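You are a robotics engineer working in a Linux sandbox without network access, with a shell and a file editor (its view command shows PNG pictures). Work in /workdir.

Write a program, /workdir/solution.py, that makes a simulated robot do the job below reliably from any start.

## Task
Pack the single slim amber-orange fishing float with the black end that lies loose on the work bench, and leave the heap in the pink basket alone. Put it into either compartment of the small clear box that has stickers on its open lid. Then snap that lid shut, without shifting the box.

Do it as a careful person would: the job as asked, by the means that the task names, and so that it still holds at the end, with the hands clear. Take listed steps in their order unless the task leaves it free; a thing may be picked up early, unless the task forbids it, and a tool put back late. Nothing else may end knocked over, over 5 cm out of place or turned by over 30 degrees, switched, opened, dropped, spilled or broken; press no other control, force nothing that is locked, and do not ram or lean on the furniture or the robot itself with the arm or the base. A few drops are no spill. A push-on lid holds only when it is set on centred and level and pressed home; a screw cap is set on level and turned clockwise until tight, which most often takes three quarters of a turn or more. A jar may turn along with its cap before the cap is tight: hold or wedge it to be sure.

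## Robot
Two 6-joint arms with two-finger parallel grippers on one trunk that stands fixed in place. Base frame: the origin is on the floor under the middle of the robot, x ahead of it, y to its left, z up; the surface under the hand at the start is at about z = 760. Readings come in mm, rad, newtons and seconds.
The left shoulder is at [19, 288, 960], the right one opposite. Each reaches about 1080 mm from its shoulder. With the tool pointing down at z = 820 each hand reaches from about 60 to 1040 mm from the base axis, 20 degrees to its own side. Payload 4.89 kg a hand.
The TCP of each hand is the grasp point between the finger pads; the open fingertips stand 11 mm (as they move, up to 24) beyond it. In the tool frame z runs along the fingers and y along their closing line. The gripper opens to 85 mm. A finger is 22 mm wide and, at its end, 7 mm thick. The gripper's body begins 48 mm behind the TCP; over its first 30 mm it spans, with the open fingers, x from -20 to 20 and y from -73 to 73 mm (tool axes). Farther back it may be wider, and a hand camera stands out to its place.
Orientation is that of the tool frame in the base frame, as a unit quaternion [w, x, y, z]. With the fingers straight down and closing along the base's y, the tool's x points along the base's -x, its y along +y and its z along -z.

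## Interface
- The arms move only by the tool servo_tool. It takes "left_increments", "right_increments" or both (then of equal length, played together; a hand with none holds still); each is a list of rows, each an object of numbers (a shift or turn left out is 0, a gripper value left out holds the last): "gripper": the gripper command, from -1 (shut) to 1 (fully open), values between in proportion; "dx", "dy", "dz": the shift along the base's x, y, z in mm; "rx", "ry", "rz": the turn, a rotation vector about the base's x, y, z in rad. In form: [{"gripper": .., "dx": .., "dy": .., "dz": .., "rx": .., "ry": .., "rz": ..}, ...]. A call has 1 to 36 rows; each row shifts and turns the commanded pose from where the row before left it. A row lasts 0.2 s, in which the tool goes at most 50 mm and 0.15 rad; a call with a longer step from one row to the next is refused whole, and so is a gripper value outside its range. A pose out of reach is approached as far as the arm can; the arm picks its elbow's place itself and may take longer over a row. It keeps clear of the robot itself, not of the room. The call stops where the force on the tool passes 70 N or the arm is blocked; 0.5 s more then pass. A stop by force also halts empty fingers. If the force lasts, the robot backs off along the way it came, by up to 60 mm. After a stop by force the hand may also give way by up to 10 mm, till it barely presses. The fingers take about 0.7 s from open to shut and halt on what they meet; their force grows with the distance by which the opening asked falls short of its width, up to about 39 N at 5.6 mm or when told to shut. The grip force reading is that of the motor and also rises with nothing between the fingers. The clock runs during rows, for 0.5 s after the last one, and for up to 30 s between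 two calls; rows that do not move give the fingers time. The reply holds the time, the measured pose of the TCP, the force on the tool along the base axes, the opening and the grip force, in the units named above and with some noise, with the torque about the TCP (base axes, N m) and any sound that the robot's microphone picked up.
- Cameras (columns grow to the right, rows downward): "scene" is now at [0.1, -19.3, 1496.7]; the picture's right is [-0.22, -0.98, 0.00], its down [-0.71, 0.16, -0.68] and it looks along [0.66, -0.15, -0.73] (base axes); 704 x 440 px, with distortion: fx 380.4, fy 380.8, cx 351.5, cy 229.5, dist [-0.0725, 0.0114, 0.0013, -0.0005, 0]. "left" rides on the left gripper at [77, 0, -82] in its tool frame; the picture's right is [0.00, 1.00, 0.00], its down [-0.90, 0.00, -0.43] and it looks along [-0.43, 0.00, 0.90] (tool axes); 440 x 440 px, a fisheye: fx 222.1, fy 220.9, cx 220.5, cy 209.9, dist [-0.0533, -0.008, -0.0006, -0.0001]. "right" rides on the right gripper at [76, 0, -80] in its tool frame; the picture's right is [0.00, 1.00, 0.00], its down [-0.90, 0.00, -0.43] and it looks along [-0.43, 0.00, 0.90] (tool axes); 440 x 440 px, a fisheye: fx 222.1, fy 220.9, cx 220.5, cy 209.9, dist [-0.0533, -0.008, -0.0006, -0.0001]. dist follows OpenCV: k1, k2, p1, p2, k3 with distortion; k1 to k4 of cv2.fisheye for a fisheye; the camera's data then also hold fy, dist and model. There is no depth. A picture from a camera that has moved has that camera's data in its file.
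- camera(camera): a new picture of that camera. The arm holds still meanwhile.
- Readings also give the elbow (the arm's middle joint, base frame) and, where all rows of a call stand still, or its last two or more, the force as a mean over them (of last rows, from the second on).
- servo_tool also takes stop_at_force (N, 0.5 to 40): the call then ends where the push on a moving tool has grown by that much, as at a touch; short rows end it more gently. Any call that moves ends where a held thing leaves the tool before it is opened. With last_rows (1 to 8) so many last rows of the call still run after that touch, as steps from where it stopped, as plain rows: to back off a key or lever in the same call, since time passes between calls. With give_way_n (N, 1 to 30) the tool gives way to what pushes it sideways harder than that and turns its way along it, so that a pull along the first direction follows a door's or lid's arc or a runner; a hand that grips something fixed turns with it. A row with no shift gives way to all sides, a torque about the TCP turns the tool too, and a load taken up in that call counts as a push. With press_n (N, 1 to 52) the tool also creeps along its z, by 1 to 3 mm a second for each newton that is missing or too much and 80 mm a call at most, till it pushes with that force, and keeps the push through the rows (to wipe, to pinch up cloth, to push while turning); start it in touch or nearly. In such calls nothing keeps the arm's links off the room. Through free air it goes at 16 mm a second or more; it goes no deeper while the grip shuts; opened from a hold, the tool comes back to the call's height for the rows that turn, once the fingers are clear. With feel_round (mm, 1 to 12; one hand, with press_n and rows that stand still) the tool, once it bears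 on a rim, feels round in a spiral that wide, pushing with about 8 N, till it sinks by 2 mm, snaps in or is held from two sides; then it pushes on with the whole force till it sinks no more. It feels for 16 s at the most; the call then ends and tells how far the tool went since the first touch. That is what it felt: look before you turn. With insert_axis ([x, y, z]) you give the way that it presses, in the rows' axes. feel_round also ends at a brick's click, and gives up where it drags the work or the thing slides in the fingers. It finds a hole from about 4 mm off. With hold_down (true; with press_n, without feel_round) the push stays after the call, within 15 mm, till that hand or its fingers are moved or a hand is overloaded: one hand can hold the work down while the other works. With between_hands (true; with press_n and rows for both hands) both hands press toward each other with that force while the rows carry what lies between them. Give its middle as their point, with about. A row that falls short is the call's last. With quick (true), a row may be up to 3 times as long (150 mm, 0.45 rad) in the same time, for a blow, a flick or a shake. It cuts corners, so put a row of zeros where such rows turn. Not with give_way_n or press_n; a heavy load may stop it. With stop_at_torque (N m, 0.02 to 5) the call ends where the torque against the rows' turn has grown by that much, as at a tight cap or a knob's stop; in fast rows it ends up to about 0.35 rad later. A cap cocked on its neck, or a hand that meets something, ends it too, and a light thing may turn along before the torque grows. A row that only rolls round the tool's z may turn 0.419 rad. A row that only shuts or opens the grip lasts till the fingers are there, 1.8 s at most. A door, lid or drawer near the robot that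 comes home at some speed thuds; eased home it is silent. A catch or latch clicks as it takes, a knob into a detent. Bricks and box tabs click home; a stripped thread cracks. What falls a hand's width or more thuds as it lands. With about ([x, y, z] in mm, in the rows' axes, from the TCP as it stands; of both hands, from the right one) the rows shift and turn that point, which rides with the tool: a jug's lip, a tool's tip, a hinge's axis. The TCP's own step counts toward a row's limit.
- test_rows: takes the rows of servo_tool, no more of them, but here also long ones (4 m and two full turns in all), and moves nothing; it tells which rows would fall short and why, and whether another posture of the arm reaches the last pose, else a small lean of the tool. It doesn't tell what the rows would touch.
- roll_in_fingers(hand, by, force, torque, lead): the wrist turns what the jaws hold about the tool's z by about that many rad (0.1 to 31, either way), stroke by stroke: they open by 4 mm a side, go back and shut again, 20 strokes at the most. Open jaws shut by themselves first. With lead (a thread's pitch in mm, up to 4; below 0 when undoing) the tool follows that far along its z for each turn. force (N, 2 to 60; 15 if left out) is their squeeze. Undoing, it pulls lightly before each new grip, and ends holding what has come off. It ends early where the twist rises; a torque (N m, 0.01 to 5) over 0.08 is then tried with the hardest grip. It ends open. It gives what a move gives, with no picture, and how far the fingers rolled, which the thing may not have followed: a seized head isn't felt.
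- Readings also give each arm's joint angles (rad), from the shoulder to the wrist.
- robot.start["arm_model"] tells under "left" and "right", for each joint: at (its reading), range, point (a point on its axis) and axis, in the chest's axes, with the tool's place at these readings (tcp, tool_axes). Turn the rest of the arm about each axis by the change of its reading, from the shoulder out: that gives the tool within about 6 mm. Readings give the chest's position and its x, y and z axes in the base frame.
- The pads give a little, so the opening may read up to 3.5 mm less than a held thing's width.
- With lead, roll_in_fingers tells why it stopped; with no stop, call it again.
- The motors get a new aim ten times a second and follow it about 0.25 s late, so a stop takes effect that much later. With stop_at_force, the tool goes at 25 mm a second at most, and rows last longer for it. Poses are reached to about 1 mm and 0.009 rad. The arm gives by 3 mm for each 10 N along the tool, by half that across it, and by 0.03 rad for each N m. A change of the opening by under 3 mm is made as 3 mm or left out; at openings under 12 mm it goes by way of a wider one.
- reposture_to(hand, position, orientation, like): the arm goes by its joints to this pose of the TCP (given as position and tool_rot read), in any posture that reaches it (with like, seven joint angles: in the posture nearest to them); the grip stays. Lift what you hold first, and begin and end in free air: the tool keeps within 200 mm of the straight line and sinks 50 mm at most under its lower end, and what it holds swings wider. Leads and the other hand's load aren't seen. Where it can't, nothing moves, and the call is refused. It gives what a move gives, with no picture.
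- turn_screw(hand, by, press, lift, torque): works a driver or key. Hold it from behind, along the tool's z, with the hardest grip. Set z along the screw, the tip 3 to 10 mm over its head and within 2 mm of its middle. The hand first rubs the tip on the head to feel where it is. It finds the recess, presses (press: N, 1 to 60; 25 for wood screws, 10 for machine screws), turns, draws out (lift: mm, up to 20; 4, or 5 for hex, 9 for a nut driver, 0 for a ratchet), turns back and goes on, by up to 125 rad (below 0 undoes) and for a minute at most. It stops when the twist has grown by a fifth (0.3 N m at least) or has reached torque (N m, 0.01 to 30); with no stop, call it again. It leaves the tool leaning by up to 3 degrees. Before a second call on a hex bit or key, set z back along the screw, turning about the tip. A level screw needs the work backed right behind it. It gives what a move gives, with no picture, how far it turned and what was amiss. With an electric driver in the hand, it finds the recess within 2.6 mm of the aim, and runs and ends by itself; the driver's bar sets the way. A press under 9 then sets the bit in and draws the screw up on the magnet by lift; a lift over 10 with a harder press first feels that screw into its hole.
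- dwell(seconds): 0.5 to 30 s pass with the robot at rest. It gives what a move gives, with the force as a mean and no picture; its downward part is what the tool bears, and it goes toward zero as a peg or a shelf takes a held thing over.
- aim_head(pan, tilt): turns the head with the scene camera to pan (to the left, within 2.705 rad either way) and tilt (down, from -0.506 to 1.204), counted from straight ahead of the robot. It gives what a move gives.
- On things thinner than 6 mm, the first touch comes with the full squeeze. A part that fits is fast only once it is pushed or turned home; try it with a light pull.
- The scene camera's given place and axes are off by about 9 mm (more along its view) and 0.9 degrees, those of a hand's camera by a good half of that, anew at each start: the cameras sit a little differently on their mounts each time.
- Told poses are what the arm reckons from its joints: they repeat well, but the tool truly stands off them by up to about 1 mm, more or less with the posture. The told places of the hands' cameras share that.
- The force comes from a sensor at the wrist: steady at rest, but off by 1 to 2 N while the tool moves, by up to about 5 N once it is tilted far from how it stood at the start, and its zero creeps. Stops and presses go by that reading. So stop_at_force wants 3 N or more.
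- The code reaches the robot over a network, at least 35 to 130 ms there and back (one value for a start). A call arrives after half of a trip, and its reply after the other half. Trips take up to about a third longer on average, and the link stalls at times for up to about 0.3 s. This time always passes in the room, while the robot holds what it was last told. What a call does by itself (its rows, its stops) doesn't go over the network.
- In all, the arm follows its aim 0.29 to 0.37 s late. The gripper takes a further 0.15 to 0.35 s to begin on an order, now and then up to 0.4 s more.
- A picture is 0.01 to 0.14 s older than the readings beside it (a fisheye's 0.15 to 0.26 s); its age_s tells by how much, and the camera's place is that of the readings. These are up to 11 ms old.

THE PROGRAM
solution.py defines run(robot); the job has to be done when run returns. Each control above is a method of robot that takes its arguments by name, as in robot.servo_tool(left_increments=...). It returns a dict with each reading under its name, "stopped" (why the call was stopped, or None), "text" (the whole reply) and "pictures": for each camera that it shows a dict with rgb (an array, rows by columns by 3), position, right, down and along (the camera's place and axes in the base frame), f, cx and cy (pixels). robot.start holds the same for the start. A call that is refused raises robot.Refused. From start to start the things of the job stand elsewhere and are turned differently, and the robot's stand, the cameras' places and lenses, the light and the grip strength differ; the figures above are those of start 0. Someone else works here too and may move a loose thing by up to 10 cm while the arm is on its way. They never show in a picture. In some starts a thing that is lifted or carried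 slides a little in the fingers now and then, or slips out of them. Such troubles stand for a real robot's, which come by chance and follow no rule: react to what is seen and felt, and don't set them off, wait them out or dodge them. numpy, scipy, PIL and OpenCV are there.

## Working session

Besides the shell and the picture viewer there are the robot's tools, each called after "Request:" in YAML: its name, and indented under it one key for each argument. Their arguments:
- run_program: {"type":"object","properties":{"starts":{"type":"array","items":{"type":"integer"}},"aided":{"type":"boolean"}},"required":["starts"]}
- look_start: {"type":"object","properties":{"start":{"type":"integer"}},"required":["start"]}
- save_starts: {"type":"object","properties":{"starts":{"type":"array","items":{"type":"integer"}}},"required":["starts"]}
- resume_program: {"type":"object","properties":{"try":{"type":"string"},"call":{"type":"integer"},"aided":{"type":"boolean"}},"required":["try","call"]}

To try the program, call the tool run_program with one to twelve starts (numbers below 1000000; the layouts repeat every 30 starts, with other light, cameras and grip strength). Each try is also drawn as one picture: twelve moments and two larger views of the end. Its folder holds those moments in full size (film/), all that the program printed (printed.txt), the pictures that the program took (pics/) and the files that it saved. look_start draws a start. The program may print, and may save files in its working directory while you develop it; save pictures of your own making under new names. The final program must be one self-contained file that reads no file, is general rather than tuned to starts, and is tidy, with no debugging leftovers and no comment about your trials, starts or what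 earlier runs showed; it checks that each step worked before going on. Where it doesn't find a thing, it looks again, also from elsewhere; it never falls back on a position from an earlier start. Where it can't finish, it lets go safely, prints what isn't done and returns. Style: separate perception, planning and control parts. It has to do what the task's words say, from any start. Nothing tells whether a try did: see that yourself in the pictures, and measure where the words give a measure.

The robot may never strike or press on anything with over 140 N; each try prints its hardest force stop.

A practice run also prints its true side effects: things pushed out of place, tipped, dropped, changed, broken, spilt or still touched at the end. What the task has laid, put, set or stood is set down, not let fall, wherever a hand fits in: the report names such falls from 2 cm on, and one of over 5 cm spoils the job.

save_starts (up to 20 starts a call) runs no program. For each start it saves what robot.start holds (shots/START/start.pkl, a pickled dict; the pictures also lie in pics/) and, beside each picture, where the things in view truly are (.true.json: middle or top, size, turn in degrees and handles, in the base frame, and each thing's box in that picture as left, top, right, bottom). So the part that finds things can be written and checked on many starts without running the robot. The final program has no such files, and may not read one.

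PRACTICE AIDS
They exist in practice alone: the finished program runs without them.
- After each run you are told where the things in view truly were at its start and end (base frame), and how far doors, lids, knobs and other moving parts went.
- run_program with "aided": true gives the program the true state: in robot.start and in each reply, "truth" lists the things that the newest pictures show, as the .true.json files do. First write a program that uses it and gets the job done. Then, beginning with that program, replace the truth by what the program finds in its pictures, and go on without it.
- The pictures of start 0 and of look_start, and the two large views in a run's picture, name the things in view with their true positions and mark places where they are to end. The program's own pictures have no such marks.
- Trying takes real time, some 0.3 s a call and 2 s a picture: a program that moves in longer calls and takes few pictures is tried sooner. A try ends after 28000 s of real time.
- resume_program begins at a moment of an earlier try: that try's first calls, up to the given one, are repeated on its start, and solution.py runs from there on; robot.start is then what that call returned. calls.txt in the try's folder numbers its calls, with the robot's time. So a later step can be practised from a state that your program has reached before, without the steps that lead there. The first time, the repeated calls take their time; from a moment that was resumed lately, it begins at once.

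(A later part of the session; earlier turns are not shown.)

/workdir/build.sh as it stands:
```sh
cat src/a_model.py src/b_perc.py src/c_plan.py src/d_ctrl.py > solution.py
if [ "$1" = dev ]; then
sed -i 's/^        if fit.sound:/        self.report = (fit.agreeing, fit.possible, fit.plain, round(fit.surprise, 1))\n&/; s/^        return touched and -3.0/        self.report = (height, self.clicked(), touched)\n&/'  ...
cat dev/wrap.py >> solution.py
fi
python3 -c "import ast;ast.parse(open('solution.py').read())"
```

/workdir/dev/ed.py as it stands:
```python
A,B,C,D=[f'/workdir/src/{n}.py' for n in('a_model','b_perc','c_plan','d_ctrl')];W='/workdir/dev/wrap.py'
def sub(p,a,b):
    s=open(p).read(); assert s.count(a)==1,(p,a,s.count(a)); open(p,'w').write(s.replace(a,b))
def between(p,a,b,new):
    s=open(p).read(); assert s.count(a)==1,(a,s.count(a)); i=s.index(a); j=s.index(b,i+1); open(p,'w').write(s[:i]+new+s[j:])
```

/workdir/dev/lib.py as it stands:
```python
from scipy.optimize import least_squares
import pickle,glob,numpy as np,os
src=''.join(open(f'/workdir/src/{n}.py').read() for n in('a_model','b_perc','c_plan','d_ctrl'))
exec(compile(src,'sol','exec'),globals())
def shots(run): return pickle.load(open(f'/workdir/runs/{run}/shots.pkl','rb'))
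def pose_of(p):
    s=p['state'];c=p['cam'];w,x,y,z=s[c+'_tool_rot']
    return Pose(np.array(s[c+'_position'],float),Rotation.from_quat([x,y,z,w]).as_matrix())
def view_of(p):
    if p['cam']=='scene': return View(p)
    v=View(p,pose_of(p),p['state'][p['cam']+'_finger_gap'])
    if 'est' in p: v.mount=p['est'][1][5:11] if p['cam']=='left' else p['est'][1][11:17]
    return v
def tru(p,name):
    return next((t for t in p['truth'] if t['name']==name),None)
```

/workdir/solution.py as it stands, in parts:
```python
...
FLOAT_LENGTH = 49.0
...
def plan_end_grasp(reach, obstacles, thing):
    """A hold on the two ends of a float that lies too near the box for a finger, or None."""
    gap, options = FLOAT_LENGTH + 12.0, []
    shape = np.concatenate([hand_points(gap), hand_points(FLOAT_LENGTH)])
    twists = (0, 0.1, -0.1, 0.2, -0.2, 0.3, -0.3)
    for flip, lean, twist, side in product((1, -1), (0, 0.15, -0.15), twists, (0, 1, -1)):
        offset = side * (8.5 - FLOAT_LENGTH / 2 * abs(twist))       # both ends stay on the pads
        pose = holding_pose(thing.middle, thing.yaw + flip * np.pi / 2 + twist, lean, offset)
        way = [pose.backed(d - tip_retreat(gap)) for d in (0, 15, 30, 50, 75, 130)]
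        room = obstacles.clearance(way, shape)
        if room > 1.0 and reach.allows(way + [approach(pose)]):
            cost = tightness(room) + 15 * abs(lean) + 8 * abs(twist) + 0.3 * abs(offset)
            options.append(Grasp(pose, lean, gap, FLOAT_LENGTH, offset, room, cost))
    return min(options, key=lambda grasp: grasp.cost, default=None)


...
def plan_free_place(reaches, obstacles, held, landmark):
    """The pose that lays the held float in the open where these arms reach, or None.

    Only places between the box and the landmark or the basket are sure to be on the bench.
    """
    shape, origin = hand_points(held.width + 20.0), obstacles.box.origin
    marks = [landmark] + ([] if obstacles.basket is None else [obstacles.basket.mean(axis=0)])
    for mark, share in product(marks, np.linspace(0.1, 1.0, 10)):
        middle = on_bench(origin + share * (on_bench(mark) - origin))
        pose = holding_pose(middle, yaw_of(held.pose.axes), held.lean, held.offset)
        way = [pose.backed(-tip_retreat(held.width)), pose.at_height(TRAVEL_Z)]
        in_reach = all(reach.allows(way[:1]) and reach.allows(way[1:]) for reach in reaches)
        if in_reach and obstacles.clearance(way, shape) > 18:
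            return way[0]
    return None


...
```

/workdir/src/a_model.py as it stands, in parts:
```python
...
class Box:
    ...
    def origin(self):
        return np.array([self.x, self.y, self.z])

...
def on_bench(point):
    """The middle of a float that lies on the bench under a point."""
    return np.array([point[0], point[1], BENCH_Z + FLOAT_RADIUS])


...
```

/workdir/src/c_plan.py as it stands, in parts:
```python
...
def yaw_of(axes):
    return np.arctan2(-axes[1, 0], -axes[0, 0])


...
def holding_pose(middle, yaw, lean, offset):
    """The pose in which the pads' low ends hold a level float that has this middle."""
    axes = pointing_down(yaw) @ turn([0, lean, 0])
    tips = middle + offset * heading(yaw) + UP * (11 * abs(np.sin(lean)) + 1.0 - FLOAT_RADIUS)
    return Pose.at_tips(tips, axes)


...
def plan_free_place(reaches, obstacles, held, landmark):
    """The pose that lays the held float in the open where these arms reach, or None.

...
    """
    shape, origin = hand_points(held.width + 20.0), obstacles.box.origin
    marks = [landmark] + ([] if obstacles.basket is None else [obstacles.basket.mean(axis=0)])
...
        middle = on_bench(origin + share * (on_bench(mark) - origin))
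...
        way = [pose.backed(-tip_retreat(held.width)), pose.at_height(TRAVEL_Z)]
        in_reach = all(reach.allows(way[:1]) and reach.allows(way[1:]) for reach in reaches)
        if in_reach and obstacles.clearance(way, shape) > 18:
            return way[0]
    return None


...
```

```bash
cd /workdir && cat src/b_perc.py
```

```text
# =============================================================================
# Perception
# =============================================================================

class View:
    """A picture and the camera that took it."""

    def __init__(self, picture, hand_pose=None, gap=FULL_GAP):
        self.picture = picture
        self.rgb = np.asarray(picture["rgb"], np.float32)
        self.grey = self.rgb.mean(axis=2)
        self.position = np.asarray(picture["position"], float)
        self.axes = np.array([picture[k] for k in ("right", "down", "along")], float)
        self.fisheye = picture.get("model") == "fisheye"
        self.mount = np.zeros(6)
        self.usable = np.zeros(self.grey.shape, np.uint8)
        self.usable[2:-2, 2:-2] = 1
        if hand_pose is not None:
            self._hide_hand(hand_pose, gap)

    def _hide_hand(self, pose, gap):
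        rows, columns = np.indices(self.grey.shape)
        radius = np.hypot(columns - self.picture["cx"], rows - self.picture["cy"])
        self.usable[radius > 0.47 * self.grey.shape[1]] = 0
        hidden = np.zeros_like(self.usable)
        for part in hand_parts(gap)[:4]:
            between = np.concatenate([part, (part[:, None] + part).reshape(-1, 3) / 2])
            pixels = self.project(pose.position + between @ pose.axes.T)
            cv2.fillConvexPoly(hidden, cv2.convexHull(pixels.astype(np.int32)), 1)
        hidden[int(0.76 * hidden.shape[0]):] = 1
        self.usable[cv2.dilate(hidden, np.ones((7, 7), np.uint8)) > 0] = 0

    @property
    def centre(self):
        """Where the camera truly stands, as far as its mount is known."""
        return self.position + self.mount[:3] @ self.axes

    def project(self, points, mount=None):
        """Pixels of points; `mount` is the camera's shift and turn on its holder."""
        mount = self.mount if mount is None else mount
        local = ((points - self.position) @ self.axes.T - mount[:3]) @ turn(mount[3:])
        x, y, z = np.moveaxis(local, -1, 0)
        k = self.picture["dist"]
        radius = np.hypot(x, y) + 1e-9
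        angle = np.arctan2(radius, z)
        if self.fisheye:
            a = np.minimum(angle, 1.5)
            scale = a * np.polyval([k[3], k[2], k[1], k[0], 1], a * a) / radius
            u, v = x * scale, y * scale
        else:
            scale = np.tan(np.minimum(angle, 1.1)) / radius
            x, y = x * scale, y * scale
            r2 = x * x + y * y
            scale = np.polyval([k[4], k[1], k[0], 1], r2)
            u = x * scale + 2 * k[2] * x * y + k[3] * (r2 + 2 * x * x)
            v = y * scale + k[2] * (r2 + 2 * y * y) + 2 * k[3] * x * y
        p = self.picture
        return np.stack([p["f"] * u + p["cx"], p["fy"] * v + p["cy"]], axis=-1)

    def sees(self, pixels):
        return sample(self.usable, pixels, cv2.INTER_NEAREST) > 0

    def pixel_size(self, point):
        return np.linalg.norm(point - self.position, axis=-1) / self.picture["f"]


def sample(image, pixels, method=cv2.INTER_LINEAR):
    grid = np.asarray(pixels, np.float32)
    values = cv2.remap(image, grid if grid.ndim == 3 else grid[None], None, method)
    return values if grid.ndim == 3 else values[0]


def level_grid(area, z, step):
    x, y = np.meshgrid(np.arange(area[0], area[1], step), np.arange(area[2], area[3], step))
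    return np.stack([x, y, np.full_like(x, z)], axis=-1)


def area_around(point, reach):
    return point[0] - reach, point[0] + reach, point[1] - reach, point[1] + reach


def disc(radius):
    size = 2 * int(round(radius)) + 1
    return cv2.getStructuringElement(cv2.MORPH_ELLIPSE, (size, size))


def blobs(mask):
    count, labels = cv2.connectedComponents(mask.astype(np.uint8))
    return (labels == label for label in range(1, count))


# ---- the float and the basket -----------------------------------------------

class Colours:
    """Colour classes of picture samples, with the dark mat taken as neutral."""

    def __init__(self, view, pixels):
        rgb, grey = view.rgb[view.usable > 0], view.grey[view.usable > 0]
        low, high = np.percentile(grey, (15, 55))
        mat = np.median(rgb[(grey >= low) & (grey <= high)], axis=0) + 1.0
        red, green, blue = np.moveaxis(sample(view.rgb, pixels) * mat.mean() / mat, -1, 0)
        self.warmth = red - blue
        hue = (green - blue) / np.maximum(self.warmth, 1.0)
        self.shaded_amber = (self.warmth > 9) & (red > 1.5 * blue) & (hue > 0.25) & (hue < 0.75)
        self.amber = self.shaded_amber & (self.warmth > 35) & (hue > 0.3)
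        self.red = (self.warmth > 35) & (red > 1.5 * blue) & (hue < 0.22)
        self.pink = (red - green > 45) & (red > 1.5 * green) & (blue > green + 8)
        brightest = np.maximum.reduce([red, green, blue])
        self.vivid = brightest - np.minimum.reduce([red, green, blue]) > np.maximum(0.3 * brightest + 10, 48)


def find_floats(view, area, step, z=BENCH_Z + FLOAT_RADIUS):
    """Amber bodies of the float's size that lie by themselves, likeliest first."""
    grid = level_grid(area, z, step)
    pixels = view.project(grid)
    colours, seen = Colours(view, pixels), view.sees(pixels)
    found = []
    for blob in blobs(colours.amber & seen):
        if blob.sum() * step ** 2 < 0.3 * FLOAT_BODY_AREA:
            continue
        peak = np.percentile(colours.warmth[blob], 90)
        body = grid[blob & (colours.warmth > 0.5 * peak)]
        middle = body.mean(axis=0)
        size = len(body) * step ** 2 / FLOAT_BODY_AREA
        blur = view.pixel_size(middle)
        if peak < 60 or not 0.4 < size < 1.6 + 0.6 * blur:
            continue
        distance = np.linalg.norm(grid - middle, axis=-1)
        ring = (distance > 34) & (distance < 55) & seen
        clutter = colours.vivid[ring].mean() if ring.any() else 1.0
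        spread, directions = np.linalg.eigh(np.cov(body[:, :2].T))
        if clutter > 0.35 or np.sqrt(spread[1]) > 9.0 + 2.0 * blur:
            continue
        axis = directions[:, 1]
        tip = grid[colours.red & seen & (distance > 14) & (distance < 30)]
        if len(tip) * step ** 2 > 6:
            to_tip = unit((tip.mean(axis=0) - middle)[:2])
            if abs(to_tip @ axis) > 0.8:
                axis = to_tip
        misfit = abs(np.log(size)) + 6 * clutter - peak / 100
        found.append((misfit, Float(middle, np.arctan2(axis[1], axis[0]))))
    return [thing for _, thing in sorted(found, key=lambda pair: pair[0])]


def find_held_float(view, pose):
    """Where the amber body sits between the pads, along the tool's x, or None."""
    step = 0.5
    local = level_grid((-35.0, 35.0, -4.5, 4.5), TIP - 4.0, step)
    amber = Colours(view, view.project(pose.position + local @ pose.axes.T)).shaded_amber
    amber = cv2.morphologyEx(amber.astype(np.uint8), cv2.MORPH_CLOSE, disc(2))
    bodies = [local[blob][:, 0] for blob in blobs(amber)]
    bodies = [x for x in bodies if 0.3 < len(x) * step ** 2 / FLOAT_BODY_AREA < 1.5 and abs(x).min() < 11]
    return float(max(bodies, key=len).mean()) if bodies else None


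def cross_sights(first, second):
    """The point seen at two (camera position, apparent point) pairs."""
    (a, at_a), (b, at_b) = first, second
    u, v = unit(at_a - a), unit(at_b - b)
    s, t = np.linalg.lstsq(np.stack([u, -v], axis=1), b - a, rcond=None)[0]
    return (a + s * u + b + t * v) / 2


def outline(points):
    return cv2.convexHull(np.asarray(points, np.float32))[:, 0].astype(float)


def find_basket(view, area):
    """A convex outline round what a picture shows of the pink basket's rim, or None."""
    step = 4.0
    rows, columns = np.indices(view.grey.shape)
    pink = Colours(view, np.stack([columns, rows], axis=-1)).pink & (view.usable > 0)
    pink = cv2.morphologyEx(pink.astype(np.uint8), cv2.MORPH_CLOSE, disc(3))
    blob = max(blobs(pink), key=np.sum, default=None)
    if blob is None or blob.sum() < 500:
        return None

    def silhouette(grid, margin):
        covered = sample(blob.astype(np.uint8), view.project(grid), cv2.INTER_NEAREST)
        if covered.any():
            cv2.fillConvexPoly(covered, cv2.convexHull(cv2.findNonZero(covered)), 1)
        return cv2.dilate(covered, disc(margin / step)) > 0

    top, foot = (level_grid(area, BENCH_Z + z, step) for z in (BASKET_TOP, BASKET_FOOT))
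    inside = silhouette(top, step) & silhouette(foot, BASKET_FLARE + step)
    return outline(top[inside][:, :2]) if inside.sum() >= 100 else None


# ---- the box ----------------------------------------------------------------

def line_points(lines, spacing):
    """Points along lines, with their line's direction and number."""
    points, directions, numbers = [], [], []
    for number, (start, end) in enumerate(np.array(lines, float)):
        count = int(np.linalg.norm(end - start) / spacing) + 1
        points.append(np.linspace(start, end, count))
        directions.append(np.tile(unit(end - start), (count, 1)))
        numbers.append(np.full(count, number))
    return np.concatenate(points), np.concatenate(directions), np.concatenate(numbers)


# The rims show as bright lines; rounded corners, catch and hinges are left out.
LINE_Z = RIM_Z - 0.6
BODY_LINES = [((x, -37, LINE_Z), (x, 35, LINE_Z)) for x in (-RIM_X, DIVIDER_X, RIM_X)] + [
    ((s * 14, -RIM_Y, LINE_Z), (s * 55, -RIM_Y, LINE_Z)) for s in (-1, 1)]
BACK_LINE = ((-55, RIM_Y, LINE_Z), (55, RIM_Y, LINE_Z))
LID_LINES = [((s * 62, 12, 0.5), (s * 62, 83, 0.5)) for s in (-1, 1)] + [
    ((s * 14, LID_RADIUS, 0.9), (s * 55, LID_RADIUS, 0.9)) for s in (-1, 1)]
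BODY_EDGES = line_points(BODY_LINES, 4.0)
LID_EDGES = line_points(LID_LINES, 4.0)


def edge_points(box, ahead=0.0):
    return np.concatenate([box.on_body(BODY_EDGES[0] + ahead * BODY_EDGES[1]),
                           box.on_lid(LID_EDGES[0] + ahead * LID_EDGES[1])])


def search_boxes(view, area, step, count=1):
    """Places where the picture's bright lines best match the open box."""
    margin = 130.0
    padded = (area[0] - margin, area[1] + margin, area[2] - margin, area[3] + margin)
    inset = int(margin / step)
    level = np.log(view.grey + 10.0)

    def curvature(z):
        pixels = view.project(level_grid(padded, z, step))
        plan = cv2.GaussianBlur(sample(level, pixels), (0, 0), 1.0)
        seen = cv2.erode(view.sees(pixels).astype(np.uint8), disc(2))
        return [-cv2.Sobel(plan, cv2.CV_32F, dx, dy) * seen for dx, dy in ((2, 0), (1, 1), (0, 2))]

    upright = Box(0.0, 0.0, BENCH_Z, 0.0, LID_OPEN)
    lines = [upright.on_body(line) for line in BODY_LINES + [BACK_LINE]]
    lines += [upright.on_lid(line) for line in LID_LINES[2:]]
    layers = {z: curvature(z) for z in {round(line[0, 2]) for line in lines}}
    height, width = (n - 2 * inset for n in next(iter(layers.values()))[0].shape)
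    best, best_yaw = np.zeros((2, height, width), np.float32)
    for yaw in np.radians(np.arange(-180.0, 180.0, 3.0)):
        score = np.zeros_like(best)
        for line in lines:
            start, end = line @ turn(UP * yaw).T
            ny, nx = unit(end - start)[:2] * (1, -1)
            xx, xy, yy = layers[round(start[2])]
            ridge = np.clip(float(nx * nx) * xx + float(2 * nx * ny) * xy + float(ny * ny) * yy, -0.4, 0.4)
            offsets = np.rint(np.linspace(start, end, 8)[:, :2] / step).astype(int) + inset
            along = sum(ridge[j:j + height, i:i + width] for i, j in offsets) / len(offsets)
            score += np.sqrt(np.maximum(cv2.dilate(along, disc(1)), 0))
        best_yaw[score > best] = yaw
        best = np.maximum(best, score)
    xx, _, yy = layers[round(BENCH_Z + LINE_Z)]
    busy = cv2.blur(np.minimum(np.abs(xx + yy), 0.4), (2 * inset + 1,) * 2)[inset:-inset, inset:-inset]
    smooth = cv2.GaussianBlur(best, (0, 0), 0.8) - 8.0 * busy
    found = []
    for _ in range(count):
        j, i = np.unravel_index(smooth.argmax(), smooth.shape)
        found.append(Box(padded[0] + (i + inset) * step, padded[2] + (j + inset) * step,
                         BENCH_Z, float(best_yaw[j, i]), LID_OPEN))
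        cv2.circle(smooth, (int(i), int(j)), int(70 / step), 0, -1)
    return found


# Stickers on the lid: middle along the hinge and out from it, width, height.
STICKERS = ((33.5, 48.5, 32.0, 17.0), (45.0, 19.5, 13.0, 13.0), (-36.0, 22.5, 17.0, 12.0))


def sticker_match(view, box):
    """How well the lid's face, at the box's lid angle, shows the stickers (-1 to 1)."""
    local = level_grid((-56.0, 56.0, 9.0, 82.0), LID_DEPTH, 1.0)
    pixels = view.project(box.on_lid(local))
    seen = view.sees(pixels)
    facing = unit(view.position - box.on_lid([0, 45, 0])) @ box.lid_axes[:, 2]
    if seen.mean() < 0.6 or abs(facing) < 0.15:
        return 0.0
    pattern = np.zeros(seen.shape, np.float32)
    for x, y, width, height in STICKERS:
        pattern[(abs(local[..., 0] - x) < width / 2) & (abs(local[..., 1] - y) < height / 2)] = 1
    face = sample(view.rgb, pixels)
    face[~seen] = np.median(face[seen], axis=0)
    contrast = face - cv2.medianBlur(face.astype(np.uint8), 41)
    light = cv2.GaussianBlur(contrast.mean(axis=2), (0, 0), 0.8)
    yellow = cv2.GaussianBlur(contrast @ np.float32([0.5, 0.5, -1.0]), (0, 0), 1.5)
    marks = np.minimum(np.hypot(light, 2.5 * np.maximum(yellow, 0)), 20.0)
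    marks, pattern = (cv2.GaussianBlur(a, (0, 0), 2.0)[seen] for a in (marks, pattern))
    if min(marks.std(), pattern.std()) < 1e-3:
        return 0.0
    return float(np.corrcoef(marks, pattern)[0, 1])


def find_stickered_box(view, area, likely_lid):
    """The box in an area, turned so that its lid shows the stickers, or None."""
    rough = search_boxes(view, area, 1.5)[0]
    angles = [likely_lid, *np.radians(np.arange(0.0, 183.0, 4.0))]
    options = [replace(rough, yaw=rough.yaw + flip, lid=lid) for flip in (0, np.pi) for lid in angles]
    found = max(options, key=lambda box: sticker_match(view, box) - min(0.2, abs(box.lid - likely_lid)))
    return found if sticker_match(view, found) > 0.4 else None


def edge_visibility(view, box):
    """Which edge points can show as a bright line at all, and which must."""
    camera, points = box.to_lid(view.position), box.to_lid(edge_points(box))
    on_lid = np.arange(len(points)) >= len(BODY_EDGES[0])
    share = points[:, 2] / (points[:, 2] - camera[2] + 1e-9)
    x, y, _ = (points + share[:, None] * (camera - points)).T
    veiled = (share > 0) & (share < 1) & (abs(x) < RIM_X + 4) & (y > -4) & (y < LID_RADIUS + 4)
    from_outside = camera[2] > 0.2 * np.linalg.norm(camera)     # the lid's rim shows as a band
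    possible = view.sees(view.project(edge_points(box))) & ~(on_lid & from_outside)
    return possible, possible & (on_lid | ~veiled)


def measure_edges(view, box, reach):
    """The bright line nearest to each edge point: pixels, normals, and whether found."""
    points = edge_points(box)
    pixels = view.project(points)
    normals = unit(view.project(edge_points(box, 1.0)) - pixels) @ np.array([[0, 1], [-1, 0]])
    steps = np.arange(-reach, reach + 0.01, 0.125)
    flank = (1.6 + 0.9 / view.pixel_size(points))[:, None]
    smooth = cv2.GaussianBlur(view.grey, (0, 0), 0.7)
    numbers = np.concatenate([BODY_EDGES[2], LID_EDGES[2] + len(BODY_LINES)])
    order = np.arange(len(numbers))
    neighbours = (numbers[:, None] == numbers) & (abs(order[:, None] - order) <= 1)
    neighbours = neighbours / neighbours.sum(axis=1, keepdims=True)

    def profile(shift):
        places = pixels[:, None] + (steps + shift)[..., None] * normals[:, None]
        return neighbours @ sample(smooth, places, cv2.INTER_CUBIC)

    middle, before, after = profile(0 * flank), profile(-flank), profile(flank)
    strength = middle - np.maximum(before, after)
    peak = (2 * middle - before - after) * (strength > 0)
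    best = (peak * np.exp(-0.5 * (steps / (1.5 * reach)) ** 2)).argmax(axis=1)
    near = abs(steps - steps[best][:, None]) < 1.0
    best = np.where(near, peak, -1.0).argmax(axis=1)
    found = (strength[order, best] > 4.0) & (abs(steps[best]) < reach - 0.1)
    return pixels + steps[best][:, None] * normals, normals, found


@dataclass(frozen=True)
class Fit:
    """The tracker's state as one picture has it."""
    state: np.ndarray
    information: np.ndarray
    agreeing: int           # edge points that lie on a bright line
    possible: int
    plain: int
    surprise: float         # squared standard deviations from what was known

    @property
    def score(self):
        return self.agreeing - self.surprise

    @property
    def sound(self):
        return self.agreeing > max(22, 0.35 * self.possible, 0.55 * self.plain) and self.surprise < 40


class BoxTracker:
    """The box's pose and the hand cameras' mounts, refined picture by picture.

    The state holds the Box's five values, then shift and turn of each camera;
    while a picture is fitted, the arm's error in that picture follows.
    """

    LOOSE = np.array([30.0, 30.0, 1.0, 0.3, 0.3])
    NUDGED = np.array([3.0, 3.0, 0.3, 0.03, 0.06])
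    MOUNT = np.array([3.5, 3.5, 5.0, 0.006, 0.006, 0.006])
    MOUNTS = {"left": slice(5, 11), "right": slice(11, 17)}
    ARM_ERROR = 0.4

    def __init__(self, box):
        self.mean = np.concatenate([[box.x, box.y, box.z, box.yaw, box.lid], np.zeros(12)])
        self.covariance = np.diag(np.concatenate([self.LOOSE, self.MOUNT, self.MOUNT]) ** 2)
        self.pictures = dict.fromkeys(SIDES, 0)

    @property
    def box(self):
        return Box(*self.mean[:5])

    def mount(self, side):
        return self.mean[self.MOUNTS[side]].copy()

    def knows_camera(self, side):
        return self.pictures[side] >= 3

    def touched(self, lid=None):
        """Allow for a small shift of the box, and for a new lid angle."""
        self.covariance[:5, :5] += np.diag(self.NUDGED ** 2)
        if lid is not None:
            self.mean[4] = lid

    def shifted(self, by):
        self.mean[:2] += by[:2]

    def update(self, view, side):
        """Take in a picture; False, and no change, where it doesn't show the box there."""
        first_steps = [np.zeros(20)]
        if not self.knows_camera(side) or self.covariance[0, 0] > 2.0 ** 2:
            # A rough state can settle on the wrong lines, so several are tried.
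            nearer = self.MOUNTS[side].start + 2
            for index, size in ((0, 6.0), (1, 6.0), (4, 0.1), (4, 0.2), (nearer, 8.0)):
                first_steps += [sign * size * np.eye(20)[index] for sign in (1, -1)]
        fit = max((self._fit(view, side, step) for step in first_steps), key=lambda fit: fit.score)
        if fit.sound:
            self.mean, self.covariance = fit.state[:17], np.linalg.inv(fit.information)[:17, :17]
            self.pictures[side] += 1
        view.mount = self.mount(side)
        return fit.sound

    def _fit(self, view, side, first_step):
        mount = self.MOUNTS[side]
        prior_mean = np.concatenate([self.mean, np.zeros(3)])
        prior = np.eye(20) / self.ARM_ERROR ** 2
        prior[:17, :17] = np.linalg.inv(self.covariance)
        state = prior_mean + first_step
        deltas = 0.02 / np.sqrt(np.diag(prior))

        def predict(s):
            return view.project(edge_points(Box(*s[:5])) + s[17:], s[mount])

        for reach in (8.0, 5.0, 3.0, 2.5):
            view.mount = state[mount]
            possible, plain = edge_visibility(view, Box(*state[:5]))
            pixels, normals, found = measure_edges(view, Box(*state[:5]), reach)
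            found &= possible
            base = predict(state)
            slope = np.stack([((predict(state + d * e) - base) * normals).sum(axis=1) / d
                              for d, e in zip(deltas, np.eye(20))], axis=1)
            offset, change = ((pixels - base) * normals).sum(axis=1), np.zeros(20)
            for scale in np.geomspace(reach, 0.7, 6):
                weight = found / (1 + ((offset - slope @ change) / scale) ** 2)
                information = prior + slope.T @ (weight[:, None] * slope)
                pull = slope.T @ (weight * offset) + prior @ (prior_mean - state)
                change = np.linalg.solve(information, pull)
            state = state + change
        agrees = found & (abs(offset - slope @ change) < 1.2)
        surprise = (state - prior_mean) @ prior @ (state - prior_mean)
        return Fit(state, information, agrees.sum(), possible.sum(), plain.sum(), surprise)
```

```bash
cd /workdir && cat > e.py <<'E'
exec(open('dev/ed.py').read())
sub(C,'''    Only places between the box and the landmark or the basket are sure to be on the bench.
    """
''','''    Only places within the span of the box, the landmark and the basket are sure to be on the bench.
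    """
''')
sub(C,'''    for mark, share in product(marks, np.linspace(0.1, 1.0, 10)):
        middle = on_bench(origin + share * (on_bench(mark) - origin))
        pose = holding_pose(middle, yaw_of(held.pose.axes), held.lean, held.offset)
''','''    marks += [(origin[0], mark[1]) for mark in marks]
    for spin, mark, share in product((0, 0.8, -0.8, 1.6, -1.6), marks, np.linspace(0.1, 1.0, 10)):
        middle = on_bench(origin + share * (on_bench(mark) - origin))
        pose = holding_pose(middle, yaw_of(held.pose.axes) + spin, held.lean, held.offset)
''')
E
python3 e.py && timeout 200 python3 dev/mock.py "[130,171,220,250,298]" -2 | cut -c1-400; timeout 330 python3 dev/mock.py "range(0,120)" -2 | cut -c1-400
```

```text
171 True ([50, 0], [751.0, -172.0, -23.0], [868.0, 98.0, 32.0])  ['aside-ends'] []
130 True ([50, 50], [591.0, 125.0, -125.0], [865.0, 146.0, -130.0])  ['aside-ends'] []
220 True ([50, 50], [591.0, 125.0, -125.0], [920.0, 152.0, -166.0])  ['aside-ends'] ['Trying again: there is no room to take the float.']
250 True ([50, 50], [591.0, 125.0, -125.0], [885.0, 150.0, -171.0])  ['aside-ends'] []
298 True ([0, -50], [678.0, -229.0, 129.0], [761.0, -22.0, 85.0])  ['aside-ends'] []
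5 of 5 time [167.  175.6 176. ]
76 False ([-50, 0], [484.0, 98.0, -85.0], [609.0, 76.0, -106.0])  [] ['Trying again: there is no room to take the float.', 'Not done: the float is not in the box and the lid is not snapped shut (too many attempts).']
119 of 120 time [117.   134.05 151.  ]
```

```bash
cd /workdir && cat > e.py <<'E'
exec(open('dev/ed.py').read())
sub(C,'''    twists = (0, 0.1, -0.1, 0.2, -0.2, 0.3, -0.3)
    for flip, lean, twist, side in product((1, -1), (0, 0.15, -0.15), twists, (0, 1, -1)):
        offset = side * (8.5 - FLOAT_LENGTH / 2 * abs(twist))       # both ends stay on the pads
''','''    leans, twists = (0, 0.15, -0.15, 0.3, -0.3), (0, 0.1, -0.1, 0.2, -0.2, 0.3, -0.3)
    for flip, lean, twist, side in product((1, -1), leans, twists, (0, 1, -1)):
        offset = side * (8.5 - FLOAT_LENGTH / 2 * abs(twist))       # both ends stay on the pads
        if abs(lean) > 0.2 and offset * lean > -1.0:                # only their low corners reach down
            continue
''')
E
python3 e.py && timeout 200 python3 dev/mock.py "[76,130,171,220,250,298]" -2 | cut -c1-400; timeout 200 python3 dev/mock.py "range(30)" -1 | cut -c1-400
sh build.sh; awk 'length>110' solution.py; python3 - <<'E'
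import ast,re,collections
s=open('/workdir/solution.py').read();t=ast.parse(s)
names=[n.name for n in ast.walk(t) if isinstance(n,(ast.FunctionDef,ast.ClassDef))]+[x.id for n in ast.walk(t) if isinstance(n,ast.Assign) for tt in n.targets for x in ast.walk(tt) if isinstance(x,ast.Name)]+[n.attr for n in ast.walk(t) if isinstance(n,ast.Attribute) and isinstance(n.ctx,ast.Store)]
print('used once:',[n for n in set(names) if len(re.findall(r'\b'+n+r'\b',s))<2])
print('lines',s.count('\n'),[w for w in ('truth','pickle','open(','_LOG','trial','start 0','debug','self.report') if w in s])
E
tail -12 solution.py
```

```text
130 True ([50, 50], [591.0, 125.0, -125.0], [865.0, 146.0, -130.0])  ['aside-ends'] []
171 True ([50, 0], [751.0, -172.0, -23.0], [868.0, 98.0, 32.0])  ['aside-ends'] []
76 True ([-50, 0], [484.0, 98.0, -85.0], [609.0, 76.0, -106.0]) (2.6, ['move', 'reach_for', 'pick', 'pack_float']) ['aside-ends'] []
220 True ([50, 50], [591.0, 125.0, -125.0], [920.0, 152.0, -166.0])  ['aside-ends'] []
250 True ([50, 50], [591.0, 125.0, -125.0], [885.0, 150.0, -171.0])  ['aside-ends'] []
298 True ([0, -50], [678.0, -229.0, 129.0], [761.0, -22.0, 85.0])  ['aside-ends'] []
6 of 6 time [155.  175.5 176. ]
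30 of 30 time [116. 134. 136.]
used once: []
lines 1618 []
        hand.lift(max(0.0, TRAVEL_Z + 40 - hand.pose.position[2]))


def run(robot):
    job = Job(robot)
    try:
        job.run()
        print("Done: the float is in the box and the lid is snapped shut.")
    except Failure as reason:
        print(f"Not done: {' and '.join(job.open_steps)} ({reason}).")
    finally:
        job.clear_hands()
```

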